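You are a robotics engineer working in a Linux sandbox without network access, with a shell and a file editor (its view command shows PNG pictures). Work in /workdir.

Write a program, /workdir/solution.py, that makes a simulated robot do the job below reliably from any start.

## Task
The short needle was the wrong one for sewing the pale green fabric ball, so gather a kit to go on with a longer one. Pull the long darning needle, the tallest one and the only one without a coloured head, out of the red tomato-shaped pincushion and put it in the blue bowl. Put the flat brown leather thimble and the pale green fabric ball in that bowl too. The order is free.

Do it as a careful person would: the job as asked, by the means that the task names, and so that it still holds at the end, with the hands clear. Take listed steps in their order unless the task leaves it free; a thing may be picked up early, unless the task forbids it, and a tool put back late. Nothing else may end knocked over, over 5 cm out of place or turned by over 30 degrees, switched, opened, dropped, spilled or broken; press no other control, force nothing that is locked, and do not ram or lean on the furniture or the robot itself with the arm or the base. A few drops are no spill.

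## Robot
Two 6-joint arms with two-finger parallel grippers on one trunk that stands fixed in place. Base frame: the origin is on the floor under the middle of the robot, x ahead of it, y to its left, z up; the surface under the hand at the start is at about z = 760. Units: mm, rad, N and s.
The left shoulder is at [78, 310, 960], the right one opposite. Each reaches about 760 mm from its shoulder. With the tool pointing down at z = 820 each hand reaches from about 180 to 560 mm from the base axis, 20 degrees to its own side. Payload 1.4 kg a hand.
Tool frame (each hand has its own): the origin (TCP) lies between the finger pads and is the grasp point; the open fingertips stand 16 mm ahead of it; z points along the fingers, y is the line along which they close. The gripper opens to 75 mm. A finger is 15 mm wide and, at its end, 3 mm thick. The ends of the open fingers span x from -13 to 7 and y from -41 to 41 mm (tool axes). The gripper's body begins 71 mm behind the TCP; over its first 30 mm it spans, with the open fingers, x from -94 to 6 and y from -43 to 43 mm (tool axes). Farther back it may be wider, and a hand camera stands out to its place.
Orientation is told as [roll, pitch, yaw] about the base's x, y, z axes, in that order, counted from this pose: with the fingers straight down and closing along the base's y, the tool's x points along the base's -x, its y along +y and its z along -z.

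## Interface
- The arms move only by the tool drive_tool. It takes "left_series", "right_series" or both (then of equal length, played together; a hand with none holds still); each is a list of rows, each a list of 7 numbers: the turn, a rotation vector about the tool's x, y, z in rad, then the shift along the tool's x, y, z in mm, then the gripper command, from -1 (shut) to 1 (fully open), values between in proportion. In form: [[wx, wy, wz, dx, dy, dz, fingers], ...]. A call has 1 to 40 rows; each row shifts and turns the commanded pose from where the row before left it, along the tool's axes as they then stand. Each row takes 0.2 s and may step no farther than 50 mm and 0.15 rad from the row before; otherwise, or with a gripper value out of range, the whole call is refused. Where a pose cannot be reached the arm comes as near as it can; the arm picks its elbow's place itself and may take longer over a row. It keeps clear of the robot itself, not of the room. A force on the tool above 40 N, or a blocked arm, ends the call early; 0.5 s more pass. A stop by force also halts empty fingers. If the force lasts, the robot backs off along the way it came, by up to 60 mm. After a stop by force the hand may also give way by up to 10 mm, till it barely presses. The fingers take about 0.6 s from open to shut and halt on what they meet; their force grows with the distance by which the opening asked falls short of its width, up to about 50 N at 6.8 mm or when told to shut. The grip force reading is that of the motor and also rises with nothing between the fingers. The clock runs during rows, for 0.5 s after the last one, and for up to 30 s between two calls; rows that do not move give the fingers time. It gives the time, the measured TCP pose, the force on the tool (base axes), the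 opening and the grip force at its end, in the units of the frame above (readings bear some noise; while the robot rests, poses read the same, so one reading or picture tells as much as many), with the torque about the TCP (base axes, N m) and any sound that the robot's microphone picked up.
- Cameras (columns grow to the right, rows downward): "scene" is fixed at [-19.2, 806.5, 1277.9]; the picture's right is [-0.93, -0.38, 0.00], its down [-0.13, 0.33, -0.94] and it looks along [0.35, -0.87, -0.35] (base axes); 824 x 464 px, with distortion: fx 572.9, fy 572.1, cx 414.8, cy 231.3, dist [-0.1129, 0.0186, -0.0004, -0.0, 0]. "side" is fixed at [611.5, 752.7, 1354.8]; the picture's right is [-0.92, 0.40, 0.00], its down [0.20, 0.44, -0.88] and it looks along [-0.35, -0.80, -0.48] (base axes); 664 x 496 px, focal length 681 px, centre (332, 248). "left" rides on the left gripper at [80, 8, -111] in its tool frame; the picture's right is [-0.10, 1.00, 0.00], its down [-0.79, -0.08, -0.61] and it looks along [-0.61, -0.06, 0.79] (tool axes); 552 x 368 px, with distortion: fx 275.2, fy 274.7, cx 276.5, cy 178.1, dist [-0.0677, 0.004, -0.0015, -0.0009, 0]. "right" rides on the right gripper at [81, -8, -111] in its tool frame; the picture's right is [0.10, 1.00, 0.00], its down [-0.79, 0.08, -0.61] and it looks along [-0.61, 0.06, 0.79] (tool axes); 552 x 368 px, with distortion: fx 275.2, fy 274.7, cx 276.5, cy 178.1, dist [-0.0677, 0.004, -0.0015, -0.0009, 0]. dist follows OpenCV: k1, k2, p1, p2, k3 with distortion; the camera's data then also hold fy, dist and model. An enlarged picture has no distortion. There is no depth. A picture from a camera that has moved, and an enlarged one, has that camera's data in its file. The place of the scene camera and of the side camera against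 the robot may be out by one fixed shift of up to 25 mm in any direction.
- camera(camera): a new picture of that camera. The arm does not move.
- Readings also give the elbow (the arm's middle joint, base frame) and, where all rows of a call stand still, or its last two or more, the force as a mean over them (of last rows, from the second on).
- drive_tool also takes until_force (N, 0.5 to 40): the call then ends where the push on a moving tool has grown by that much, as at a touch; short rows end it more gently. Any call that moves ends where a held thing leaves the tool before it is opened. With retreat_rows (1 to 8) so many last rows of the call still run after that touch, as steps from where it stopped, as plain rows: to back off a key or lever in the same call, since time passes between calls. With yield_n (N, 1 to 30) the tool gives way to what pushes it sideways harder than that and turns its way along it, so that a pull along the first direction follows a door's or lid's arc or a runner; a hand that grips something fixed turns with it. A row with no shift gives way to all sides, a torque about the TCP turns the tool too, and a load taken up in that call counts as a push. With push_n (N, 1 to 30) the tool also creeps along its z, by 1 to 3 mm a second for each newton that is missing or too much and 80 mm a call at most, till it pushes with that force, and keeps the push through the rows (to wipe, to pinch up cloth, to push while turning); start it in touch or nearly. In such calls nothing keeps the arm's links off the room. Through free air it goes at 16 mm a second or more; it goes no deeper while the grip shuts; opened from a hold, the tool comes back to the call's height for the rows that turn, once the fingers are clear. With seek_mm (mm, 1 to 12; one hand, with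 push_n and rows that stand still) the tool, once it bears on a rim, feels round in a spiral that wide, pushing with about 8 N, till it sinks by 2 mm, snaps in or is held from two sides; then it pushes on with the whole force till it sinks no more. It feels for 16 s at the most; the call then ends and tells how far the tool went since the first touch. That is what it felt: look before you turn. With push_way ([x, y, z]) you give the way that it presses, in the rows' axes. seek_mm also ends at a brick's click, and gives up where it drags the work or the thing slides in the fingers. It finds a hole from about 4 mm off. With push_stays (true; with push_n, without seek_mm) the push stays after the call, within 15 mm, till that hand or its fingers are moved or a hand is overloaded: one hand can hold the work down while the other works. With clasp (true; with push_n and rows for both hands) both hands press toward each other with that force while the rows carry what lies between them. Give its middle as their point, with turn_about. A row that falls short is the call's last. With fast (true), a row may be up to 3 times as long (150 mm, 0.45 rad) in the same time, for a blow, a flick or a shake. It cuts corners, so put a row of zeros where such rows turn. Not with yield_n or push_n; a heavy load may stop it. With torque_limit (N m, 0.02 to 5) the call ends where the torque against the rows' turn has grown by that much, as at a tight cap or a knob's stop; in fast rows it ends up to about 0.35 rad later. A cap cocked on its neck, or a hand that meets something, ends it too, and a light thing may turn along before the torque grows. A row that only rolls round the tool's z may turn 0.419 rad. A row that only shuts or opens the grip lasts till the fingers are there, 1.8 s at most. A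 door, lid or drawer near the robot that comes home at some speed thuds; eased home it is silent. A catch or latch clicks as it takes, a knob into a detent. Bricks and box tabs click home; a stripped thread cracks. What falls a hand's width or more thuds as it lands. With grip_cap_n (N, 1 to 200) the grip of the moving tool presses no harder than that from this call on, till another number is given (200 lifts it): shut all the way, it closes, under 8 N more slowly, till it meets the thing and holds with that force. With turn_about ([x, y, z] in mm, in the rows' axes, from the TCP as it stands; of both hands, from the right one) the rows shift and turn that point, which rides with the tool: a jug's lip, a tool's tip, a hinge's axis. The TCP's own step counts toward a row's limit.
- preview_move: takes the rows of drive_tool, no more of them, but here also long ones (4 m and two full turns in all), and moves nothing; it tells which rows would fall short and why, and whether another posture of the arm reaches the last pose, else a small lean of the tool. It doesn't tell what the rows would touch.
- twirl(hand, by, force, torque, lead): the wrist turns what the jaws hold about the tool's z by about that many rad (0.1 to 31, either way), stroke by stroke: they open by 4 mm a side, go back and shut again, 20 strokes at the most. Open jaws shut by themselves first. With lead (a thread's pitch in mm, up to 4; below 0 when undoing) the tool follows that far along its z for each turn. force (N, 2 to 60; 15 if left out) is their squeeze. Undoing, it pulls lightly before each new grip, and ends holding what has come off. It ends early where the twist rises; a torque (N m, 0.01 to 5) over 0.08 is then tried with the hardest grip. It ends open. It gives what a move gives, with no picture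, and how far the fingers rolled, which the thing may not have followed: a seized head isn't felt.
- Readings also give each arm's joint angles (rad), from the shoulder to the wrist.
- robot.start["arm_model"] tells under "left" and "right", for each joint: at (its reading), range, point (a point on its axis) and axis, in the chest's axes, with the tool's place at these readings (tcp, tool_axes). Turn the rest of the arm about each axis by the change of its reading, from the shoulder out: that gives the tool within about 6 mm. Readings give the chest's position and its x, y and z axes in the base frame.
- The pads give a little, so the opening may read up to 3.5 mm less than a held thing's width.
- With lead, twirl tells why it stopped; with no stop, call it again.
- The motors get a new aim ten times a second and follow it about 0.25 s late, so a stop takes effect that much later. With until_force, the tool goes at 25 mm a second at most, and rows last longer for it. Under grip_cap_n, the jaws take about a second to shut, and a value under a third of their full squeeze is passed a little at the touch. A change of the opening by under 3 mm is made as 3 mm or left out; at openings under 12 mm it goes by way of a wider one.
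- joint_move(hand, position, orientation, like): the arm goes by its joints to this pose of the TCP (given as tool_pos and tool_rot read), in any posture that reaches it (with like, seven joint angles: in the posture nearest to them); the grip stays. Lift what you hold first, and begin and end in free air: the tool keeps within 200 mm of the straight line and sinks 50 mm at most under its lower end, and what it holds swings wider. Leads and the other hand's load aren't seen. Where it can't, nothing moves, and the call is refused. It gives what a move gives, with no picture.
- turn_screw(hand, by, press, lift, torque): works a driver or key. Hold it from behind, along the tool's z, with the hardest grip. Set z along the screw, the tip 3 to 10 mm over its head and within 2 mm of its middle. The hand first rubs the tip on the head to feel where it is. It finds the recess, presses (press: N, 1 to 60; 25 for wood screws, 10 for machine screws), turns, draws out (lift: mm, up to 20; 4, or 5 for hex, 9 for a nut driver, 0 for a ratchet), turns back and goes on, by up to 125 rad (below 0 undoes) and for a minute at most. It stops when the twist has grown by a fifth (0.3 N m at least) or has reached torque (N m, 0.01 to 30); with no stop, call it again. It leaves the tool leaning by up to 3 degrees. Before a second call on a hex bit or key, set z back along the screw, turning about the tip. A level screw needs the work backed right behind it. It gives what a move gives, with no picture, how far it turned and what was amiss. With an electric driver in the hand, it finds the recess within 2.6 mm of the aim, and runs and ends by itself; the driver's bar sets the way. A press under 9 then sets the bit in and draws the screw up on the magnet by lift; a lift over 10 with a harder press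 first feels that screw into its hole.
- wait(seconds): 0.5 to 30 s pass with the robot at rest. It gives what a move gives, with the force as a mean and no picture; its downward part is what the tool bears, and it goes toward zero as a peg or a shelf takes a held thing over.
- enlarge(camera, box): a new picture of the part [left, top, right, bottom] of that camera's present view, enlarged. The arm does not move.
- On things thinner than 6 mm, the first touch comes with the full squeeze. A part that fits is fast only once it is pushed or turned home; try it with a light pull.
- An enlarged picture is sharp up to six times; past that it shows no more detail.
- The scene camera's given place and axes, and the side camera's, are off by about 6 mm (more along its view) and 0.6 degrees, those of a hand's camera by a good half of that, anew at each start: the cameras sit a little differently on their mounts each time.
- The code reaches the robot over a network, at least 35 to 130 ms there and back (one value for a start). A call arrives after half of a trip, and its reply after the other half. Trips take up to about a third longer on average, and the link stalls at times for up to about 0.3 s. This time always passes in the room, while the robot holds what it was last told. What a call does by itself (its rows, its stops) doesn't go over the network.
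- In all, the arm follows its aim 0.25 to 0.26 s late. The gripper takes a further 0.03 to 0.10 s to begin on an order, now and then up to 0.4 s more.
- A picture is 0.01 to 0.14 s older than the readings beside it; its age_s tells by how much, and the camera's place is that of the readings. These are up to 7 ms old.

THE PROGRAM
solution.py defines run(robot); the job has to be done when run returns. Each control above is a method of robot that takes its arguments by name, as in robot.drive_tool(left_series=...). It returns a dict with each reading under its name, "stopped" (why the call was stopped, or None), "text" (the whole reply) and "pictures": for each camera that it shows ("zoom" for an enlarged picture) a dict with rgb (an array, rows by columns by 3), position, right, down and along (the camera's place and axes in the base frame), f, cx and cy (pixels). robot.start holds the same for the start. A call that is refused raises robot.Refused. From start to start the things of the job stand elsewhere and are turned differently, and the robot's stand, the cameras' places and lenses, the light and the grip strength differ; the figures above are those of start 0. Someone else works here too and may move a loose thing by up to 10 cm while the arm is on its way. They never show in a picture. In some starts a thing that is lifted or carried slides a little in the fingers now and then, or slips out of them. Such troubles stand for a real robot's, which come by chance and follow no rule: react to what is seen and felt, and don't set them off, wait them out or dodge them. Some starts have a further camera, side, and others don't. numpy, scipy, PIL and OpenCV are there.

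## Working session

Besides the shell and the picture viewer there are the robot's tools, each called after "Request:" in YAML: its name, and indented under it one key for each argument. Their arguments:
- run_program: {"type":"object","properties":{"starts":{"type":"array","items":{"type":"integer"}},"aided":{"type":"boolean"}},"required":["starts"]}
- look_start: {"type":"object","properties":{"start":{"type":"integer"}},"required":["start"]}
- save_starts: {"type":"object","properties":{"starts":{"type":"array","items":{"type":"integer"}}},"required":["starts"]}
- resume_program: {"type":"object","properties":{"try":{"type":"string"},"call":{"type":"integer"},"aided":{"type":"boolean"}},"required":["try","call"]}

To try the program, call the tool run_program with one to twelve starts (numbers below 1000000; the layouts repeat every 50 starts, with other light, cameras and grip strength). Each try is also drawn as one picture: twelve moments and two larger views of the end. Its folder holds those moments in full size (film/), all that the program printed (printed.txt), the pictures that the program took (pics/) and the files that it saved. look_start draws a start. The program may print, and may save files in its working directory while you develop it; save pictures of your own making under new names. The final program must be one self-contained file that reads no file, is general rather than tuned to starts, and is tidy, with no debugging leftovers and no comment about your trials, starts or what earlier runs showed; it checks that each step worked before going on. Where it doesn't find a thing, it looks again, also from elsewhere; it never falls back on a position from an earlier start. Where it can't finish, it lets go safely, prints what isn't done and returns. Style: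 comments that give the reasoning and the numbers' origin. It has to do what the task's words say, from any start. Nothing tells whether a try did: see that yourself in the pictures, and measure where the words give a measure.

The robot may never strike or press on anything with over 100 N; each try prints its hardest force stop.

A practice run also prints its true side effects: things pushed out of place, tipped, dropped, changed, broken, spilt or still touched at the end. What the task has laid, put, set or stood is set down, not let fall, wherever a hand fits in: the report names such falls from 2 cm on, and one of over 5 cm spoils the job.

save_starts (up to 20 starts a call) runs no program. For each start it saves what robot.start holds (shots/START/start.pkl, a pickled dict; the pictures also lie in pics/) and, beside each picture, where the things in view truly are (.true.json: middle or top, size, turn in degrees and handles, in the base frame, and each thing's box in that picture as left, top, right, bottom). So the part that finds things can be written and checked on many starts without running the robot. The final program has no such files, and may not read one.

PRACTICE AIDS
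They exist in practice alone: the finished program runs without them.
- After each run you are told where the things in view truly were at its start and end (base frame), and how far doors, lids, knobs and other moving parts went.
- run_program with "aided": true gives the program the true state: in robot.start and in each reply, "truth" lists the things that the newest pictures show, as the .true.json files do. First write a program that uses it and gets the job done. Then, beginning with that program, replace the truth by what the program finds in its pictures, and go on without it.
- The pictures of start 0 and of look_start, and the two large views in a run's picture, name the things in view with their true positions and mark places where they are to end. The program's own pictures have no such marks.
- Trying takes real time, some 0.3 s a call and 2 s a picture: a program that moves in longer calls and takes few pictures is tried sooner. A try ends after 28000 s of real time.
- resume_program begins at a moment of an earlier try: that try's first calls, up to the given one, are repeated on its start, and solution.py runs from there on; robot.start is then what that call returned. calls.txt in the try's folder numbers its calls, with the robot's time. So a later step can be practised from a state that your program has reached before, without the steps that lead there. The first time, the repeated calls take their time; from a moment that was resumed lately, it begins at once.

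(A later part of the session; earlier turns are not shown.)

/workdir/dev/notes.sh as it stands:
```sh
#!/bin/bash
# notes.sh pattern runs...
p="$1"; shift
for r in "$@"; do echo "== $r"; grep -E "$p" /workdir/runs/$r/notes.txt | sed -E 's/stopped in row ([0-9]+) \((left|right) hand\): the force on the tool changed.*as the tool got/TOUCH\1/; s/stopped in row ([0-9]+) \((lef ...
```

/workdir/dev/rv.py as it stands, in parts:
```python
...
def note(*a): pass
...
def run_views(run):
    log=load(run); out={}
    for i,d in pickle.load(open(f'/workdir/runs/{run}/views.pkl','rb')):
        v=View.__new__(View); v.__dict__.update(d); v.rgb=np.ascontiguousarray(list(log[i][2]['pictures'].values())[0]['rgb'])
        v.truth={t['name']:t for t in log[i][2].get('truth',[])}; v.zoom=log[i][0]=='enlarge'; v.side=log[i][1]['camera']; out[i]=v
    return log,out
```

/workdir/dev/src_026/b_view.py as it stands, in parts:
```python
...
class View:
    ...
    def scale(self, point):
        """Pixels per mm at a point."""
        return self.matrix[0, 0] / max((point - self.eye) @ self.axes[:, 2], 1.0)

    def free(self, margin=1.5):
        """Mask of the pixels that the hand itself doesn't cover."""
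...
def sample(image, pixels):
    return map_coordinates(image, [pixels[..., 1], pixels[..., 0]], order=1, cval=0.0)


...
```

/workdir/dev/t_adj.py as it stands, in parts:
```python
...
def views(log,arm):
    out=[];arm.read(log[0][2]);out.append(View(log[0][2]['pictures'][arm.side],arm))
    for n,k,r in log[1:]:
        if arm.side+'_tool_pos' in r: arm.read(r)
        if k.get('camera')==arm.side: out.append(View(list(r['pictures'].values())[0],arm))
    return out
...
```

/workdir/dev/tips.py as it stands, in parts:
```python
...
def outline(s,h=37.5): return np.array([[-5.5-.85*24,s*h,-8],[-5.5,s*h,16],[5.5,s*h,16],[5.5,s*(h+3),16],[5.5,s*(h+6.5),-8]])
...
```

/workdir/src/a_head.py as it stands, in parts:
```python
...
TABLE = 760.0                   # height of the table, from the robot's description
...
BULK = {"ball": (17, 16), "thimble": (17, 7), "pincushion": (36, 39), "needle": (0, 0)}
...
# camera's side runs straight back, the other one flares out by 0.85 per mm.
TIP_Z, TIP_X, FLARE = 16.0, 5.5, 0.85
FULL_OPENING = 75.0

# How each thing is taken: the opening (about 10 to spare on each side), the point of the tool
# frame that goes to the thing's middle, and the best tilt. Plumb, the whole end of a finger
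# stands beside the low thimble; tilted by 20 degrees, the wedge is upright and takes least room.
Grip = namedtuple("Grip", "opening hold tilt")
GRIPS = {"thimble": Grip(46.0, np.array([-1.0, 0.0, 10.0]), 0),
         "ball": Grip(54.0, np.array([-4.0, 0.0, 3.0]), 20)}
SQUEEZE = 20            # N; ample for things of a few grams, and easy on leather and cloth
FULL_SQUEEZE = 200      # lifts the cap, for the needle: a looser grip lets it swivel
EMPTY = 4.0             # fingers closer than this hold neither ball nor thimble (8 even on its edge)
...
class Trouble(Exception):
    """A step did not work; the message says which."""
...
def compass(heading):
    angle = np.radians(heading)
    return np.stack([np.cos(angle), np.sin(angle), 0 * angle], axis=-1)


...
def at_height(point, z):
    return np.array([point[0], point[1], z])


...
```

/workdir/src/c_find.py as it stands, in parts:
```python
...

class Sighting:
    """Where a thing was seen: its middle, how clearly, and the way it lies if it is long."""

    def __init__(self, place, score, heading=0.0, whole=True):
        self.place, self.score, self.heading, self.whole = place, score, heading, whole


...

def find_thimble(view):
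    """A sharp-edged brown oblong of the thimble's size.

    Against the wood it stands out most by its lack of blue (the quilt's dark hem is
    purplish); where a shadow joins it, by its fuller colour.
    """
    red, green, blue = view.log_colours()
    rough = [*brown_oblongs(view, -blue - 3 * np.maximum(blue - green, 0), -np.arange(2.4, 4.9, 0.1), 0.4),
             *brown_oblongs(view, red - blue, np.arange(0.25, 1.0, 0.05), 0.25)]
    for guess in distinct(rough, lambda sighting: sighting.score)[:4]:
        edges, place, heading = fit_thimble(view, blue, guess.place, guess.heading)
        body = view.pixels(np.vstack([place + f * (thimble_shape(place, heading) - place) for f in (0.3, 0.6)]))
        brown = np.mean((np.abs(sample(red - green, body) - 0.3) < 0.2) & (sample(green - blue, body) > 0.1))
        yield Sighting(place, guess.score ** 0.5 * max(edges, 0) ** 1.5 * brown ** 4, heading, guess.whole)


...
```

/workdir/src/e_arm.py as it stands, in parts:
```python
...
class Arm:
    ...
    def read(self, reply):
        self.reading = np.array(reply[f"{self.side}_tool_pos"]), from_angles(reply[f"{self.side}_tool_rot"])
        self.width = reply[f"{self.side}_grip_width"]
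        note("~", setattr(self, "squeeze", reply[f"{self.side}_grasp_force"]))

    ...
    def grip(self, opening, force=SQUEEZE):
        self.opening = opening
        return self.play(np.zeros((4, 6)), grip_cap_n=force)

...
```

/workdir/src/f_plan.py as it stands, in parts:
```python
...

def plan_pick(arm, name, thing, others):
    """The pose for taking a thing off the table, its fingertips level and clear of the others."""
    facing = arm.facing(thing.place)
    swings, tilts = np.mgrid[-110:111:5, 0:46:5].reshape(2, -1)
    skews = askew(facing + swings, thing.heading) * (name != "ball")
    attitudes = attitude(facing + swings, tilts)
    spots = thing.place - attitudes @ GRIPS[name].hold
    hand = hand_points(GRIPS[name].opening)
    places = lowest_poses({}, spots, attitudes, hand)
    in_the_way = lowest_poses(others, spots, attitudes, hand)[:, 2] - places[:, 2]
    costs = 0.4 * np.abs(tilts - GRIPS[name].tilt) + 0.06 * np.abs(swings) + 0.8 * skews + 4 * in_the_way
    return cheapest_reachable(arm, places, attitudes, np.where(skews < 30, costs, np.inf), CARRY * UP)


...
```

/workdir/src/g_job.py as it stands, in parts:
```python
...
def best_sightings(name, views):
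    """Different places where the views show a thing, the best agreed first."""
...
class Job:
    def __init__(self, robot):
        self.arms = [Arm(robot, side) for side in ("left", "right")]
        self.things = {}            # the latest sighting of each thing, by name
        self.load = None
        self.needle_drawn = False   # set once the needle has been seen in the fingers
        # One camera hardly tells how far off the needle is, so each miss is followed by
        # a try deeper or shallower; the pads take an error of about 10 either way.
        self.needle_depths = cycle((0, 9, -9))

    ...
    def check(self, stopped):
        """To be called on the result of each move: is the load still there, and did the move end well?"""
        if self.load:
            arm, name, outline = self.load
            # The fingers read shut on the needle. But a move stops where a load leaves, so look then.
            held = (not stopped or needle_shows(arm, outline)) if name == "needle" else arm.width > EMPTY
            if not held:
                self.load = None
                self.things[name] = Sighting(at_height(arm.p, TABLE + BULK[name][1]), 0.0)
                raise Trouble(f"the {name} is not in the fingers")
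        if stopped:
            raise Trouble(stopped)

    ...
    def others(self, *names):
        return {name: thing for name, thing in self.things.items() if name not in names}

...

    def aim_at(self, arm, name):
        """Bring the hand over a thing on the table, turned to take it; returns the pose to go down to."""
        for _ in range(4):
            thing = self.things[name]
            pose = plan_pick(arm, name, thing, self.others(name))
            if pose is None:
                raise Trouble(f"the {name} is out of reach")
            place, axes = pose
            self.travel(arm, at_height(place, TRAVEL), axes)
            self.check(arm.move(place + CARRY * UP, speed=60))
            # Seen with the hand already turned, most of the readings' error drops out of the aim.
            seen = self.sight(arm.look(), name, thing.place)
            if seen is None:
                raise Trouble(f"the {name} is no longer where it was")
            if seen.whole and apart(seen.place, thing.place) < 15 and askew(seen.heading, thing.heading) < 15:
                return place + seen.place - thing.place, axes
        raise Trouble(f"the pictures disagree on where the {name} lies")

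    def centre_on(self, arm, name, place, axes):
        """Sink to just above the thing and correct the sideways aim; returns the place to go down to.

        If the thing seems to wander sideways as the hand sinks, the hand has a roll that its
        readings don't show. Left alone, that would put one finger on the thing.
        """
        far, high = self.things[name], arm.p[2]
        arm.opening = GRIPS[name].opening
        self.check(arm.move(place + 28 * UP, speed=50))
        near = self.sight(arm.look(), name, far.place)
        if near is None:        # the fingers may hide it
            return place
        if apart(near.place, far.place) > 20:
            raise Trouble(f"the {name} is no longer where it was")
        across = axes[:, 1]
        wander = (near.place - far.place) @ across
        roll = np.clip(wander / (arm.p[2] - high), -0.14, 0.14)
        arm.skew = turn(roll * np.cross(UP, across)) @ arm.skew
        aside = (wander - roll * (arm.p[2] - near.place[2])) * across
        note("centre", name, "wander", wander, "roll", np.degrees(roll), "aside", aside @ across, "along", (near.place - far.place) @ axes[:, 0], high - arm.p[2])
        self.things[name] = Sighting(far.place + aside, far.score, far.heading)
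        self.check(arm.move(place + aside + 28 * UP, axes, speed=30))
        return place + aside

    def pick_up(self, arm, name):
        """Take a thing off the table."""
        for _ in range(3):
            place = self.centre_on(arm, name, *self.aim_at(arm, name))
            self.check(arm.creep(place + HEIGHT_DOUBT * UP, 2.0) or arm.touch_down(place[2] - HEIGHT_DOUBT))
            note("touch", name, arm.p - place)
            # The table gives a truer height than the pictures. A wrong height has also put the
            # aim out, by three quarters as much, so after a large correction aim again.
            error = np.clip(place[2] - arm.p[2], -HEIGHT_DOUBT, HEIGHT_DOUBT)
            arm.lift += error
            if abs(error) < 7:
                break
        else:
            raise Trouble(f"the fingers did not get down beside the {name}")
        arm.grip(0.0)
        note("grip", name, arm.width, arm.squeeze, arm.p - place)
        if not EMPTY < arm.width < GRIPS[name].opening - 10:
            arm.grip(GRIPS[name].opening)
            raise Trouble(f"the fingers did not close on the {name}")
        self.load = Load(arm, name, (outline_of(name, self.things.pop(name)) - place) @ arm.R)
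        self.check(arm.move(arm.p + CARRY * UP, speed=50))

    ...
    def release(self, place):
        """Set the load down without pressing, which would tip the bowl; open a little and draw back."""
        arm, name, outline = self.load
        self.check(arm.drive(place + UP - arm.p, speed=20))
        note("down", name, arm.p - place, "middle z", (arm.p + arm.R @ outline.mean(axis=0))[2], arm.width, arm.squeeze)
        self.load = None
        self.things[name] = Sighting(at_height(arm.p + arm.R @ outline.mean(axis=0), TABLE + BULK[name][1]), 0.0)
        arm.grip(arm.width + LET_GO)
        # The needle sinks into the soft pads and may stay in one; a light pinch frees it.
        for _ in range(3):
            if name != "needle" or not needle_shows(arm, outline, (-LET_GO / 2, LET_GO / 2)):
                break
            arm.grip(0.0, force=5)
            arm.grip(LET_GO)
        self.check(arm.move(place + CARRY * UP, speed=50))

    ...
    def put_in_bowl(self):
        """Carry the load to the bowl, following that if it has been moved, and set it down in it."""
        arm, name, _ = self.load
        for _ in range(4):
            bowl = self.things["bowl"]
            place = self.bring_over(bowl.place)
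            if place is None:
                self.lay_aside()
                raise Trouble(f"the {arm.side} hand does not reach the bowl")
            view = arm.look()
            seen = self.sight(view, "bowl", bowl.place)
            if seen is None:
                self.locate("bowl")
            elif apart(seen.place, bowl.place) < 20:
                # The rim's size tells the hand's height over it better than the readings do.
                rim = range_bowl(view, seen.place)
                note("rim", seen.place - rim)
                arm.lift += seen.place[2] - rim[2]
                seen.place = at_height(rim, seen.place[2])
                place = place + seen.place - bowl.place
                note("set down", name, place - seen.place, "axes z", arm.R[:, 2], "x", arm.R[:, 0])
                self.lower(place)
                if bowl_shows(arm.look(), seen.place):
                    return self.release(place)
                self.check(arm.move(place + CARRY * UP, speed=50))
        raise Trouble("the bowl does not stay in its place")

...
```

```bash
cd /workdir && cp -r src dev/src_031 && python3 - <<'E'
import re
def sub(f,a,b):
    s=open(f).read(); assert s.count(a)==1,(f,a,s.count(a)); open(f,'w').write(s.replace(a,b))
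sub('src/a_head.py','''TIP_Z, TIP_X, FLARE = 16.0, 5.5, 0.85
''','''TIP_Z, TIP_X, FLARE = 16.0, 5.5, 0.85
UPRIGHT = 20            # at this tilt (degrees) the wedge stands upright and takes least room
''')
sub('src/a_head.py','''# How each thing is taken: the opening (about 10 to spare on each side), the point of the tool
# frame that goes to the thing's middle, and the best tilt. Plumb, the whole end of a finger
# stands beside the low thimble; tilted by 20 degrees, the wedge is upright and takes least room.
Grip = namedtuple("Grip", "opening hold tilt")
GRIPS = {"thimble": Grip(46.0, np.array([-1.0, 0.0, 10.0]), 0),
         "ball": Grip(54.0, np.array([-4.0, 0.0, 3.0]), 20)}
''','''# How each thing is taken: the opening (about 10 to spare on each side), and the point of the
# tool frame that goes to the thing's middle when the fingertips stand on the table.
Grip = namedtuple("Grip", "opening hold")
GRIPS = {"thimble": Grip(46.0, np.array([-1.0, 0.0, 10.0])),
         "ball": Grip(54.0, np.array([-4.0, 0.0, 3.0]))}
''')
sub('src/c_find.py','''class Sighting:
    """Where a thing was seen: its middle, how clearly, and the way it lies if it is long."""

    def __init__(self, place, score, heading=0.0, whole=True):
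        self.place, self.score, self.heading, self.whole = place, score, heading, whole
''','''# Where a thing was seen: its middle, how clearly, the way it lies if it is long, whether
# all of it was in view, and whether the table is known to be bare beyond its ends.
Sighting = namedtuple("Sighting", "place score heading whole in_the_open", defaults=(0.0, 0.0, True, False))
''')
sub('src/c_find.py','''def find_thimble(view):
''','''def bare_beyond_ends(view, brightness, place, heading):
    """Whether no edge shows where a plumb finger would flare out, 70 mm either way from the thimble.

    Wood grain and shadows change the brightness by under 10 % per mm, a thing's edge by 20 %.
    """
    along, across = np.meshgrid(np.r_[-70:-33, 34:71], np.arange(-30, 31, 3))
    spots = at_height(place, TABLE) + np.dstack([along, across]) @ compass(heading + np.array([0, 90]))
    pixels = view.pixels(spots)
    slopes = np.hypot(*np.gradient(cv2.GaussianBlur(brightness, (0, 0), 1.0))) * view.scale(place)
    return np.mean(sample(slopes * view.free(margin=5), pixels) > 0.12) < 0.015


def find_thimble(view):
''')
sub('src/c_find.py','''        yield Sighting(place, guess.score ** 0.5 * max(edges, 0) ** 1.5 * brown ** 4, heading, guess.whole)
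''','''        score = guess.score ** 0.5 * max(edges, 0) ** 1.5 * brown ** 4
        yield Sighting(place, score, heading, guess.whole, bare_beyond_ends(view, green, place, heading))
''')
sub('src/f_plan.py','def plan_pick(arm, name, thing, others):','def plan_pick(arm, name, thing, others, tilt):')
sub('src/f_plan.py','np.abs(tilts - GRIPS[name].tilt)','np.abs(tilts - tilt)')
g='src/g_job.py'
sub(g,'def aim_at(self, arm, name):','def aim_at(self, arm, name, tilt):')
sub(g,'self.others(name))\n            if pose is None:\n                raise Trouble(f"the {name} is out','self.others(name), tilt)\n            if pose is None:\n                raise Trouble(f"the {name} is out')
sub(g,'''        self.things[name] = Sighting(far.place + aside, far.score, far.heading)
''','''        self.things[name] = far._replace(place=far.place + aside)
''')
sub(g,'''        """Take a thing off the table."""
        for _ in range(3):
            place = self.centre_on(arm, name, *self.aim_at(arm, name))
''','''        """Take a thing off the table."""
        # Plumb fingers get deepest beside a low thing, but their flare needs room. After
        # a miss they lean further, in case it came down on something that isn't known.
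        tilt = (0 if self.things[name].in_the_open else UPRIGHT) + 12 * (self.misses % 3)
        note("tilt", name, tilt)
        lift = arm.lift
        for _ in range(3):
            place = self.centre_on(arm, name, *self.aim_at(arm, name, tilt))
''')
sub(g,'''            if abs(error) < 7:
                break
        else:
            raise Trouble(f"the fingers did not get down beside the {name}")
        arm.grip(0.0)
        note("grip", name, arm.width, arm.squeeze, arm.p - place)
        if not EMPTY < arm.width < GRIPS[name].opening - 10:
            arm.grip(GRIPS[name].opening)
            raise Trouble(f"the fingers did not close on the {name}")
        self.load = ''','''            if abs(error) < 7:
                arm.grip(0.0)
                break
        note("grip", name, arm.width, arm.squeeze, arm.p - place)
        if not EMPTY < arm.width < GRIPS[name].opening - 10:
            arm.lift = lift         # what the hand stood on may not have been the table
            self.misses += 1
            arm.grip(GRIPS[name].opening)
            raise Trouble(f"the fingers did not close on the {name}")
        self.misses = 0
        self.load = ''')
sub(g,'''        self.load = None
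        self.needle_drawn''','''        self.load = None
        self.misses = 0             # grips in a row that came up empty
        self.needle_drawn''')
sub(g,'''                seen.place = at_height(rim, seen.place[2])
''','''                self.things["bowl"] = seen = seen._replace(place=at_height(rim, seen.place[2]))
''')
sub(g,'Sighting(at_height(arm.p, TABLE + BULK[name][1]), 0.0)','Sighting(at_height(arm.p, TABLE + BULK[name][1]))')
sub(g,'Sighting(at_height(arm.p + arm.R @ outline.mean(axis=0), TABLE + BULK[name][1]), 0.0)','Sighting(at_height(arm.p + arm.R @ outline.mean(axis=0), TABLE + BULK[name][1]))')
E
grep -n "\.place *=\|\.heading *[+]\?=\|if found\b\|if seen\b\|if thing\b\|not self.inspect\|if self.inspect" src/*.py; dev/build.sh dev
cat > dev/t_open.py <<'E'
from rv import *
import re
seen=set()
for run in sorted(sum((glob.glob('/workdir/runs/'+g) for g in sys.argv[1:]),[]))[::-1]:
    name=run.split('/')[-1]
    st=int(name.split('start')[1])
    if st in seen: continue
    try: log,views=run_views(name)
    except Exception: continue
    seen.add(st)
    N=open(run+'/notes.txt').read()
    T={}
    for n,k,r in log:
        for t in r.get('truth',[]): T.setdefault(t['name'],t)
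    B=np.array(T['pincushion']['centre'])-[140,280,0]; t=T['leather thimble']; c=np.array(t['centre'])-B
    far=c[0]+70*abs(np.cos(np.radians(t['yaw'])))+30*abs(np.sin(np.radians(t['yaw'])))
    out=[]
    for m in list(re.finditer(r'\[(\d+)\] sight thimble',N))[:1]:
        v=views[int(m.group(1))]; s=best_sightings('thimble',[v])
        if s: out.append(str(s[0].in_the_open))
    print(st,'over hem by %4.0f'%(far-160),' | '.join(out))
E
python3 dev/t_open.py '018*' '021*' '027*' '028*' '030*' '031*' | sort -k5 -n | tr '\n' ';'
```

```text
src/g_job.py:112:            if found and found[0].score > 0.5 and name not in self.things:
src/g_job.py:128:        if found:
src/g_job.py:141:            if thing is None or (thing.whole and apart(thing.place, place) < 35):
src/g_job.py:158:            if self.inspect(arm, name, place):
src/g_job.py:167:        if not self.inspect(arm, "bowl", self.things["bowl"].place):
src/g_job.py:175:        if found:
src/g_job.py:193:            if seen is None:
src/g_job.py:195:            if seen.whole and apart(seen.place, thing.place) < 15 and askew(seen.heading, thing.heading) < 15:
src/g_job.py:373:            if seen is None:
1411 solution.py
19 over hem by -117 True;51 over hem by  -99 True;16 over hem by  -98 True;15 over hem by  -97 False;24 over hem by  -97 True;53 over hem by  -80 True;23 over hem by  -68 True;25 over hem by  -51 True;59 over hem by  -46 True;9 over hem by  -46 True;61 over hem by  -43 True;12 over hem by  -38 True;62 over hem by  -38 True;20 over hem by  -30 True;21 over hem by  -29 True;18 over hem by  -26 True;2 over hem by  -26 True;57 over hem by  -18 True;7 over hem by  -18 True;60 over hem by  -15 True;27 over hem by  -13 True;29 over hem by  -13 True;28 over hem by   -6 True;50 over hem by   -2 True;54 over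 hem by   -1 True;17 over hem by   -0 True;14 over hem by   10 False;26 over hem by   15 False;56 over hem by   18 False;22 over hem by   20 False;58 over hem by   48 False;55 over hem by   49 False;
```

Request:
run_program:
  starts: [58,63,64,65,66,67,68,72]
  aided: true

```text
start 58: the program ran to its end; ended at 212 s after 148 calls; force stops 0; side effects: none; picture: runs/032_start58/film.png
truly, at the start (base frame, mm): long darning needle middle [483.0, 219.0, 811.0], turned -124.0 degrees; scrap bowl middle [338.0, 52.0, 782.0], turned -6.0 degrees; leather thimble middle [462.0, -179.0, 766.0], turned -20.0 degrees; fabric ball middle [330.0, -80.0, 775.0], turned -90.0 degrees; pot of finished beads middle [580.0, 515.0, 790.0], turned 10.0 degrees; finished fabric bead middle [580.0, 486.0, 777.0], turned -90.0 degrees; finished fabric bead middle [580.0, 515.0, 777.0], turned -90.0 degrees; sewing box lid middle [642.0, -231.0, 813.0], turned to -0.0 degrees (shut 0.0, open 93.0); finished fabric bead middle [580.0, 543.0, 777.0], turned -90.0 degrees; pincushion middle [470.0, 200.0, 782.0], turned 90.0 degrees; finished fabric bead middle [605.0, 501.0, 777.0], turned -90.0 degrees; sewing box middle [642.0, -231.0, 785.0], turned -91.0 degrees; bail of the pot of finished beads middle [630.0, 524.0, 822.0], turned to -0.0 degrees (shut 0.0, open 165.0); finished fabric bead middle [605.0, 529.0, 777.0], turned -90.0 degrees; stray fabric scrap middle [634.0, 41.0, 766.0], its own corners [[628.0, 55.0, 766.0], [627.0, 33.0, 766.0], [639.0, 32.0, 766.0], [640.0, 43.0, 766.0]], 100% lying open
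truly, at the end (base frame, mm): long darning needle middle [333.0, 46.0, 767.0], turned -137.0 degrees; scrap bowl middle [338.0, 52.0, 782.0], turned -6.0 degrees; leather thimble middle [329.0, 54.0, 774.0], turned -11.0 degrees; fabric ball middle [362.0, 51.0, 783.0], turned -137.0 degrees; glass-headed pin middle [445.0, 209.0, 802.0], turned -14.0 degrees; glass-headed pin middle [451.0, 191.0, 804.0], turned 38.0 degrees; glass-headed pin middle [490.0, 209.0, 802.0], turned -168.0 degrees; glass-headed pin middle [467.0, 180.0, 802.0], turned 89.0 degrees; pincushion middle [468.0, 204.0, 782.0], turned 98.0 degrees; glass-headed pin middle [483.0, 191.0, 804.0], turned 141.0 degrees; pot of finished beads middle [580.0, 515.0, 790.0], turned 10.0 degrees; thread spool middle [568.0, -590.0, 797.0], turned -90.0 degrees; top drawer of the notions chest middle [681.0, -410.0, 945.0], slid to 0.0 (shut 0.0, open 140.0); second drawer of the notions chest middle [681.0, -410.0, 889.0], slid to 0.0 (shut 0.0, open 140.0); lid of the recipe box middle [696.0, -396.0, 1001.0], turned to -0.0 degrees (shut 0.0, open 110.0); flat box for recipe sheets middle [698.0, -396.0, 994.0], turned -90.0 degrees
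truly, parts that move: sewing box lid turns from 0 (shut) to 93 (open) degrees: -0 at the start, -0 to -0 on the way, -0 at the end; bail of the pot of finished beads turns from 0 (shut) to 165 (open) degrees: -0 at the start, -0 to -0 on the way, -0 at the end; top drawer of the notions chest slides from 0 (shut) to 140 (open) mm: 0 at the start, 0 to 0 on the way, 0 at the end; second drawer of the notions chest slides from 0 (shut) to 140 (open) mm: 0 at the start, 0 to 0 on the way, 0 at the end; lid of the recipe box turns from 0 (shut) to 110 (open) degrees: -0 at the start, -0 to -0 on the way, -0 at the end; third drawer of the notions chest slides from 0 (shut) to 140 (open) mm: 0 at the start, 0 to 0 on the way, 0 at the end; bail of the small aluminium pot turns from 0 (shut) to 165 (open) degrees: -0 at the start, -0 to -0 on the way, -0 at the end; bottom drawer of the notions chest slides from 0 (shut) to 140 (open) mm: 0 at the start, 0 to 0 on the way, 0 at the end
All three things are in the bowl.

start 63: the program ran to its end; ended at 213 s after 145 calls; force stops 0; side effects: long darning needle was let fall 2 cm into its place; picture: runs/032_start63/film.png
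truly, at the start (base frame, mm): scrap bowl middle [393.0, 28.0, 782.0], turned 104.0 degrees; leather thimble middle [459.0, -110.0, 766.0], turned -2.0 degrees; fabric ball middle [380.0, -130.0, 775.0], turned -90.0 degrees; pot of finished beads middle [630.0, 465.0, 790.0], turned 10.0 degrees; pincushion middle [520.0, 150.0, 782.0], turned 90.0 degrees; finished fabric bead middle [630.0, 465.0, 777.0], turned -90.0 degrees; finished fabric bead middle [630.0, 436.0, 777.0], turned -90.0 degrees; finished fabric bead middle [630.0, 493.0, 777.0], turned -90.0 degrees
truly, at the end (base frame, mm): long darning needle middle [391.0, 34.0, 767.0], turned -155.0 degrees; scrap bowl middle [393.0, 28.0, 782.0], turned 104.0 degrees; leather thimble middle [399.0, 37.0, 774.0], turned -9.0 degrees; fabric ball middle [381.0, 14.0, 782.0], turned -92.0 degrees; glass-headed pin middle [493.0, 165.0, 802.0], turned -18.0 degrees; glass-headed pin middle [508.0, 177.0, 804.0], turned -70.0 degrees; glass-headed pin middle [498.0, 146.0, 804.0], turned 33.0 degrees; pincushion middle [515.0, 157.0, 782.0], turned 93.0 degrees; glass-headed pin middle [538.0, 160.0, 802.0], turned -173.0 degrees; glass-headed pin middle [513.0, 134.0, 802.0], turned 85.0 degrees; glass-headed pin middle [530.0, 143.0, 804.0], turned 136.0 degrees; pot of finished beads middle [630.0, 465.0, 790.0], turned 10.0 degrees; finished fabric bead middle [630.0, 493.0, 777.0], turned -90.0 degrees; bail of the pot of finished beads middle [680.0, 474.0, 822.0], turned to -0.0 degrees (shut 0.0, open 165.0)
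truly, parts that move: bail of the pot of finished beads turns from 0 (shut) to 165 (open) degrees: -0 at the start, -0 to -0 on the way, -0 at the end; sewing box lid turns from 0 (shut) to 93 (open) degrees: -0 at the start, -0 to -0 on the way, -0 at the end
All three things are in the bowl.

start 64: the program ran to its end; ended at 192 s after 133 calls; force stops 0; side effects: none; picture: runs/032_start64/film.png
truly, at the start (base frame, mm): scrap bowl middle [334.0, -21.0, 782.0], turned 178.0 degrees; leather thimble middle [495.0, -249.0, 766.0], turned 113.0 degrees; fabric ball middle [380.0, -180.0, 775.0], turned -90.0 degrees; finished fabric bead middle [605.0, 429.0, 777.0], turned -90.0 degrees; finished fabric bead middle [605.0, 401.0, 777.0], turned -90.0 degrees; pot of finished beads middle [630.0, 415.0, 790.0], turned 10.0 degrees; finished fabric bead middle [630.0, 415.0, 777.0], turned -90.0 degrees; finished fabric bead middle [630.0, 443.0, 777.0], turned -90.0 degrees; finished fabric bead middle [630.0, 386.0, 777.0], turned -90.0 degrees; finished fabric bead middle [655.0, 429.0, 777.0], turned -90.0 degrees; finished fabric bead middle [655.0, 400.0, 777.0], turned -90.0 degrees; bail of the pot of finished beads middle [680.0, 424.0, 822.0], turned to -0.0 degrees (shut 0.0, open 165.0); pincushion middle [520.0, 100.0, 782.0], turned 90.0 degrees
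truly, at the end (base frame, mm): long darning needle middle [327.0, -25.0, 767.0], turned -158.0 degrees; scrap bowl middle [334.0, -21.0, 782.0], turned 178.0 degrees; leather thimble middle [326.0, -21.0, 774.0], turned 120.0 degrees; fabric ball middle [354.0, -22.0, 784.0], turned -105.0 degrees; glass-headed pin middle [492.0, 115.0, 802.0], turned -18.0 degrees; finished fabric bead middle [605.0, 401.0, 777.0], turned -90.0 degrees; finished fabric bead middle [605.0, 429.0, 777.0], turned -90.0 degrees; pot of finished beads middle [630.0, 415.0, 790.0], turned 10.0 degrees; glass-headed pin middle [497.0, 97.0, 804.0], turned 34.0 degrees; finished fabric bead middle [630.0, 415.0, 777.0], turned -90.0 degrees; finished fabric bead middle [630.0, 443.0, 777.0], turned -90.0 degrees; glass-headed pin middle [537.0, 111.0, 802.0], turned -172.0 degrees; pincushion middle [515.0, 108.0, 782.0], turned 94.0 degrees; glass-headed pin middle [512.0, 85.0, 802.0], turned 85.0 degrees; glass-headed pin middle [529.0, 94.0, 804.0], turned 136.0 degrees; finished fabric bead middle [655.0, 400.0, 777.0], turned -90.0 degrees
truly, parts that move: bail of the pot of finished beads turns from 0 (shut) to 165 (open) degrees: -0 at the start, -0 to -0 on the way, -0 at the end; sewing box lid turns from 0 (shut) to 93 (open) degrees: -0 at the start, -0 to -0 on the way, -0 at the end; bail of the small aluminium pot turns from 0 (shut) to 165 (open) degrees: -0 at the start, -0 to -0 on the way, -0 at the end; second drawer of the notions chest slides from 0 (shut) to 140 (open) mm: 0 at the start, 0 to 0 on the way, 0 at the end
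All three things are in the bowl.

start 65: the program ran to its end; ended at 227 s after 163 calls; force stops 0; side effects: none; picture: runs/032_start65/film.png
truly, at the start (base frame, mm): scrap bowl middle [377.0, -20.0, 782.0], turned -34.0 degrees; leather thimble middle [436.0, -251.0, 766.0], turned -115.0 degrees; fabric ball middle [430.0, -180.0, 775.0], turned -90.0 degrees; pot of finished beads middle [680.0, 415.0, 790.0], turned 10.0 degrees; finished fabric bead middle [680.0, 386.0, 777.0], turned -90.0 degrees
truly, at the end (base frame, mm): long darning needle middle [389.0, -17.0, 767.0], turned -109.0 degrees; scrap bowl middle [379.0, -20.0, 782.0], turned -31.0 degrees; leather thimble middle [384.0, -25.0, 774.0], turned -115.0 degrees; fabric ball middle [358.0, -25.0, 783.0], turned -119.0 degrees; glass-headed pin middle [545.0, 114.0, 802.0], turned -20.0 degrees; glass-headed pin middle [549.0, 95.0, 804.0], turned 32.0 degrees
truly, parts that move: sewing box lid turns from 0 (shut) to 93 (open) degrees: -0 at the start, -0 to -0 on the way, -0 at the end
All three things are in the bowl.

start 66: the program ran to its end; ended at 187 s after 132 calls; force stops 0; side effects: none; picture: runs/032_start66/film.png
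truly, at the start (base frame, mm): long darning needle middle [533.0, 169.0, 811.0], turned -124.0 degrees; scrap bowl middle [443.0, 0.0, 782.0], turned 88.0 degrees; leather thimble middle [369.0, -204.0, 766.0], turned 172.0 degrees; fabric ball middle [380.0, -130.0, 775.0], turned -90.0 degrees; finished fabric bead middle [605.0, 479.0, 777.0], turned -90.0 degrees; pot of finished beads middle [630.0, 465.0, 790.0], turned 10.0 degrees; pincushion middle [520.0, 150.0, 782.0], turned 90.0 degrees; finished fabric bead middle [630.0, 436.0, 777.0], turned -90.0 degrees; finished fabric bead middle [630.0, 465.0, 777.0], turned -90.0 degrees; finished fabric bead middle [630.0, 493.0, 777.0], turned -90.0 degrees; finished fabric bead middle [655.0, 450.0, 777.0], turned -90.0 degrees; finished fabric bead middle [655.0, 479.0, 777.0], turned -90.0 degrees; bail of the pot of finished beads middle [680.0, 474.0, 822.0], turned to -0.0 degrees (shut 0.0, open 165.0)
truly, at the end (base frame, mm): long darning needle middle [448.0, -7.0, 767.0], turned -95.0 degrees; scrap bowl middle [443.0, 0.0, 782.0], turned 89.0 degrees; leather thimble middle [446.0, 14.0, 775.0], turned 132.0 degrees; fabric ball middle [431.0, -10.0, 782.0], turned -105.0 degrees; glass-headed pin middle [498.0, 146.0, 804.0], turned 32.0 degrees; finished fabric bead middle [605.0, 479.0, 777.0], turned -90.0 degrees; pincushion middle [515.0, 157.0, 782.0], turned 92.0 degrees; glass-headed pin middle [512.0, 134.0, 802.0], turned 83.0 degrees; glass-headed pin middle [538.0, 160.0, 802.0], turned -174.0 degrees; glass-headed pin middle [529.0, 143.0, 804.0], turned 135.0 degrees; pot of finished beads middle [630.0, 465.0, 790.0], turned 10.0 degrees; finished fabric bead middle [630.0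, 493.0, 777.0], turned -90.0 degrees; bail of the pot of finished beads middle [680.0, 474.0, 822.0], turned to -0.0 degrees (shut 0.0, open 165.0)
truly, parts that move: bail of the pot of finished beads turns from 0 (shut) to 165 (open) degrees: -0 at the start, -0 to -0 on the way, -0 at the end; sewing box lid turns from 0 (shut) to 93 (open) degrees: -0 at the start, -0 to -0 on the way, -0 at the end; third drawer of the notions chest slides from 0 (shut) to 140 (open) mm: 0 at the start, 0 to 0 on the way, 0 at the end
All three things are in the bowl.

start 67: the program ran to its end; ended at 209 s after 139 calls; force stops 0; side effects: none; picture: runs/032_start67/film.png
truly, at the start (base frame, mm): scrap bowl middle [439.0, -1.0, 782.0], turned -6.0 degrees; leather thimble middle [465.0, -137.0, 766.0], turned -145.0 degrees; fabric ball middle [380.0, -130.0, 775.0], turned -90.0 degrees; pot of finished beads middle [630.0, 465.0, 790.0], turned 10.0 degrees; finished fabric bead middle [630.0, 436.0, 777.0], turned -90.0 degrees; finished fabric bead middle [630.0, 465.0, 777.0], turned -90.0 degrees; pincushion middle [520.0, 150.0, 782.0], turned 90.0 degrees; finished fabric bead middle [630.0, 493.0, 777.0], turned -90.0 degrees; finished fabric bead middle [655.0, 450.0, 777.0], turned -90.0 degrees; finished fabric bead middle [655.0, 479.0, 777.0], turned -90.0 degrees; bail of the pot of finished beads middle [680.0, 474.0, 822.0], turned to -0.0 degrees (shut 0.0, open 165.0)
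truly, at the end (base frame, mm): long darning needle middle [436.0, -4.0, 767.0], turned -110.0 degrees; scrap bowl middle [443.0, 1.0, 782.0], turned 3.0 degrees; leather thimble middle [430.0, -1.0, 774.0], turned 158.0 degrees; fabric ball middle [467.0, 6.0, 784.0], turned -112.0 degrees; glass-headed pin middle [492.0, 163.0, 802.0], turned -17.0 degrees; glass-headed pin middle [507.0, 175.0, 804.0], turned -68.0 degrees; glass-headed pin middle [498.0, 145.0, 804.0], turned 35.0 degrees; glass-headed pin middle [538.0, 160.0, 802.0], turned -171.0 degrees; pincushion middle [515.0, 156.0, 782.0], turned 95.0 degrees; glass-headed pin middle [513.0, 133.0, 802.0], turned 86.0 degrees; glass-headed pin middle [530.0, 142.0, 804.0], turned 138.0 degrees
truly, parts that move: bail of the pot of finished beads turns from 0 (shut) to 165 (open) degrees: -0 at the start, -0 to -0 on the way, -0 at the end; sewing box lid turns from 0 (shut) to 93 (open) degrees: -0 at the start, -0 to -0 on the way, -0 at the end
All three things are in the bowl.

start 68: the program ran to its end; ended at 203 s after 135 calls; force stops 0; side effects: none; picture: runs/032_start68/film.png
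truly, at the start (base frame, mm): scrap bowl middle [327.0, 133.0, 782.0], turned -2.0 degrees; leather thimble middle [430.0, -155.0, 766.0], turned -93.0 degrees; fabric ball middle [330.0, -80.0, 775.0], turned -90.0 degrees; finished fabric bead middle [555.0, 501.0, 777.0], turned -90.0 degrees; finished fabric bead middle [555.0, 529.0, 777.0], turned -90.0 degrees; pot of finished beads middle [580.0, 515.0, 790.0], turned 10.0 degrees; finished fabric bead middle [580.0, 486.0, 777.0], turned -90.0 degrees; finished fabric bead middle [580.0, 515.0, 777.0], turned -90.0 degrees; pincushion middle [470.0, 200.0, 782.0], turned 90.0 degrees; finished fabric bead middle [580.0, 543.0, 777.0], turned -90.0 degrees; finished fabric bead middle [605.0, 501.0, 777.0], turned -90.0 degrees; finished fabric bead middle [605.0, 529.0, 777.0], turned -90.0 degrees; bail of the pot of finished beads middle [630.0, 524.0, 822.0], turned to -0.0 degrees (shut 0.0, open 165.0); stray fabric scrap middle [634.0, 41.0, 766.0], its own corners [[628.0, 55.0, 766.0], [627.0, 33.0, 766.0], [639.0, 32.0, 766.0], [640.0, 43.0, 766.0]], 100% lying open; sewing box lid middle [642.0, -231.0, 813.0], turned to -0.0 degrees (shut 0.0, open 93.0)
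truly, at the end (base frame, mm): long darning needle middle [323.0, 133.0, 767.0], turned -154.0 degrees; scrap bowl middle [327.0, 133.0, 782.0], turned -2.0 degrees; leather thimble middle [341.0, 125.0, 775.0], turned -46.0 degrees; fabric ball middle [308.0, 148.0, 783.0], turned -48.0 degrees; glass-headed pin middle [443.0, 212.0, 802.0], turned -18.0 degrees; glass-headed pin middle [458.0, 224.0, 804.0], turned -70.0 degrees; glass-headed pin middle [448.0, 193.0, 804.0], turned 33.0 degrees; glass-headed pin middle [488.0, 208.0, 802.0], turned -172.0 degrees; pincushion middle [466.0, 204.0, 782.0], turned 93.0 degrees; glass-headed pin middle [480.0, 190.0, 804.0], turned 136.0 degrees; finished fabric bead middle [555.0, 501.0, 777.0], turned -90.0 degrees; finished fabric bead middle [555.0, 529.0, 777.0], turned -90.0 degrees; pot of finished beads middle [580.0, 515.0, 790.0], turned 10.0 degrees; finished fabric bead middle [580.0, 515.0, 777.0], turned -90.0 degrees; thread spool middle [568.0, -590.0, 797.0], turned -90.0 degrees; top drawer of the notions chest middle [681.0, -410.0, 945.0], slid to 0.0 (shut 0.0, open 140.0)
truly, parts that move: bail of the pot of finished beads turns from 0 (shut) to 165 (open) degrees: -0 at the start, -0 to -0 on the way, -0 at the end; sewing box lid turns from 0 (shut) to 93 (open) degrees: -0 at the start, -0 to -0 on the way, -0 at the end; top drawer of the notions chest slides from 0 (shut) to 140 (open) mm: 0 at the start, 0 to 0 on the way, 0 at the end; second drawer of the notions chest slides from 0 (shut) to 140 (open) mm: 0 at the start, 0 to 0 on the way, 0 at the end; lid of the recipe box turns from 0 (shut) to 110 (open) degrees: -0 at the start, -0 to -0 on the way, -0 at the end; third drawer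 of the notions chest slides from 0 (shut) to 140 (open) mm: 0 at the start, 0 to 0 on the way, 0 at the end
All three things are in the bowl.

start 72: the program ran to its end; ended at 965 s after 682 calls; force stops 0; side effects: scrap bowl broken; thimble was dropped, not set down; leather thimble was let fall 8 cm into its place; picture: runs/032_start72/film.png
truly, at the start (base frame, mm): scrap bowl middle [458.0, -13.0, 782.0], turned 57.0 degrees; leather thimble middle [538.0, -209.0, 766.0], turned 175.0 degrees; fabric ball middle [430.0, -130.0, 775.0], turned -90.0 degrees
truly, at the end (base frame, mm): long darning needle middle [213.0, -69.0, 46.0], turned -129.0 degrees; scrap bowl middle [8148.0, -12992.0, -59981.0], turned 64.0 degrees; leather thimble middle [458.0, -49.0, 766.0], turned -177.0 degrees; fabric ball middle [368.0, 101.0, 775.0], turned -149.0 degrees; threaded needle middle [361.0, 98.0, 781.0], turned 23.0 degrees; pincushion middle [567.0, 155.0, 782.0], turned 95.0 degrees; glass-headed pin middle [565.0, 131.0, 802.0], turned 86.0 degrees; glass-headed pin middle [590.0, 158.0, 802.0], turned -171.0 degrees; glass-headed pin middle [582.0, 141.0, 804.0], turned 138.0 degrees
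truly, parts that move: sewing box lid turns from 0 (shut) to 93 (open) degrees: -0 at the start, -0 to -0 on the way, -0 at the end; top drawer of the notions chest slides from 0 (shut) to 140 (open) mm: 0 at the start, 0 to 0 on the way, 0 at the end; second drawer of the notions chest slides from 0 (shut) to 140 (open) mm: 0 at the start, 0 to 0 on the way, 0 at the end; third drawer of the notions chest slides from 0 (shut) to 140 (open) mm: 0 at the start, 0 to 0 on the way, 0 at the end; lid of the recipe box turns from 0 (shut) to 110 (open) degrees: -0 at the start, -0 to -0 on the way, -0 at the end; bottom drawer of the notions chest slides from 0 (shut) to 140 (open) mm: 0 at the start, 0 to 0 on the way, 0 at the end; winder crank turns from 0 (shut) to 360 (open) degrees: 0 at the start, 0 to 0 on the way, 0 at the end; winder spindle turns from 0 (shut) to 360 (open) degrees: 0 at the start, 0 to 0 on the way, 0 at the end
thimble, attempt 1: the thimble is not in the fingers
thimble, attempt 2: the bowl is nowhere to be seen
thimble, attempt 3: the thimble is not in the fingers
thimble, attempt 4: the thimble is not in the fingers
thimble, attempt 5: the thimble is not in the fingers
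thimble, attempt 6: the thimble is not in the fingers
ball, attempt 1: the bowl is nowhere to be seen
ball, attempt 2: the bowl is nowhere to be seen
thimble, attempt 1: the bowl is nowhere to be seen
thimble, attempt 2: the bowl is nowhere to be seen
ball, attempt 1: the bowl is nowhere to be seen
ball, attempt 2: the bowl is nowhere to be seen
Not in the bowl: thimble, ball.
```

```bash
cd /workdir; dev/notes.sh '.' 032_start72 | sed -n 1,75p | cut -c1-170
```

```text
== 032_start72
[10] skew left True [-0.5  0.1  2.3] 3.63
[10] offset [ 0.4 -1.2  0.8]
[10] survey ball (([ 433.8 -133.8  775.5] 1.10))
[10] survey pincushion (([566.7 150.9 782. ] 0.89))
[10] survey thimble (([ 539.7 -207.8  766. ] 0.97) ([456.2  37.7 766. ] 0.13))
[10] survey bowl (([458.7 -12.8 803. ] 0.85) ([607.1  -0.9 803. ] 0.08))
[13] sight pincushion (([570.  151.9 782. ] 1.17 0.00 True))
[22] skew left True [-0.7 -0.1  1.7] 3.83
[22] needle [592.3 177.3 842.5] [0.2 0.3 0.9]
[22] scaled [587.2 178.1 840. ] -1.70
[26] shaft 0.97 [ 2.3 -1.3  1.2] tilt 42.97 16.43
[28] at needle [-0.4  0.9 -0. ]
[29] squeeze 52.80
[32] in hand (0.99)
[32] pulled [7.1 3.5 5.7] 53.70
[35] sight bowl (([454.6 -17.9 803. ] 0.99 0.00 True))
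[35] rim [ 0.3  0.4 -0.7]
[35] set down needle [12.9 23.9 -5.8] axes z [ 0.1 -0.1 -1. ] x [-0.5 -0.9 -0. ]
[39] bowl shows 128 1.00
[40] down needle [ 0.4 -1.3  2.3] middle z 783.49 0.00 52.90
[43] in hand (0.05 0.09)
[47] sight bowl (([456.7 -15.1 803. ] 0.91 0.00 True))
[49] lying needle 0.88 [461.5 -18.7 767.5] 67.16 6
[59] skew right True [0.4 0.4 1.4] 5.47
[59] offset [3.4 0.1 0.4]
[59] survey ball (([ 433.1 -128.6  775.5] 1.18))
[59] survey pincushion (([571.2 159.4 782. ] 0.82))
[59] survey thimble (([ 538.1 -206.6  766. ] 0.89))
[59] survey bowl (([460.8 -10.  803. ] 0.89) ([610.3 -36.4 803. ] 0.11) ([ 715.9 -533.5  803. ] 0.09))
[62] sight thimble (([ 538.8 -209.   766. ] 0.76 174.64 True))
[62] tilt thimble 20
[66] sight thimble (([ 542.2 -206.4  766. ] 0.55 353.15 True))
[69] sight thimble (([ 541.5 -205.2  766. ] 0.48 358.88 True))
[69] centre thimble wander 1.11 roll -1.43 aside 2.24 along 0.72 44.40
[75] step 0.90 7.16
[76] step 8.10 7.06
[77] step 0.40 14.66
[78] step 0.50 22.16
[79] touch thimble [1.1 0.5 6.1]
[80] grip thimble 18.80 16.10 [ 1.9  0.9 -0.1]
[82] !! stopped in row 11 (right hand): the held thing left the tool; the commanded ()
[82] TROUBLE thimble the thimble is not in the fingers
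[86] sight bowl (([456.9  -7.2 803. ] 0.97 0.00 True))
[88] in bowl thimble 0.00
[91] sight thimble (([481.9 -79.1 766. ] 0.70 -165.61 True))
[91] tilt thimble 20
[95] sight thimble (([484.2 -82.7 766. ] 0.80 -171.82 True))
[98] sight thimble (([483.8 -84.3 766. ] 0.75 -167.58 True))
[98] centre thimble wander -1.47 roll 1.86 aside -2.92 along 0.74 45.10
[104] step 2.90 12.40
[105] step 8.00 12.40
[106] step 1.70 18.70
[107] touch thimble [ 1.4 -2.3  4.2]
[108] grip thimble 14.80 14.20 [ 3.7  4.5 10.5]
[112] sight bowl (([432.6  35.3 803. ] 0.18 0.00 True))
[116] sight bowl (([409.1  52.5 803. ] 0.24 0.00 True) ([457.2  58.2 803. ] 0.10 0.00 True))
[128] sight bowl (([267.3  64.1 803. ] 0.21 0.00 True) ([299.3  71.4 803. ] 0.18 0.00 True))
[131] sight bowl (([391.4  93.2 803. ] 0.21 0.00 True) ([431.8 102.8 803. ] 0.14 0.00 True))
[149] sight bowl (([ 336.9 -118.1  803. ] 0.25 0.00 True))
[152] sight bowl (([217.9 -19.2 803. ] 0.25 0.00 True) ([248.4  -5.1 803. ] 0.17 0.00 True))
[152] TROUBLE thimble the bowl is nowhere to be seen
[156] sight bowl (([406.2  16.8 803. ] 0.18 0.00 True))
[160] sight bowl (([411.6  48.3 803. ] 0.28 0.00 True) ([442.   52.6 803. ] 0.14 0.00 True))
[172] sight bowl (([271.1  62.7 803. ] 0.25 0.00 True))
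[175] sight bowl (([395.3  86.1 803. ] 0.25 0.00 True) ([431.   93.3 803. ] 0.13 0.00 True))
[179] TROUBLE thimble the thimble is not in the fingers
[180] sound (crash, thud)
[182] sight thimble (([280.7  94.3 766. ] 0.37 87.71 False) ([279.6 -33.3 766. ] 0.11 271.56 True))
[185] sight thimble ()
[197] sight thimble (([484.4 -82.6 766. ] 0.89 -167.53 True) ([431.4 -91.1 766. ] 0.11 83.63 False))
[197] tilt thimble 20
[201] sight thimble (([483.8 -79.7 766. ] 0.89 -169.14 True))
[204] sight thimble (([485.5 -78.3 766. ] 0.84 9.07 True))
[204] centre thimble wander 1.05 roll -1.30 aside 2.07 along -1.84 46.20
```

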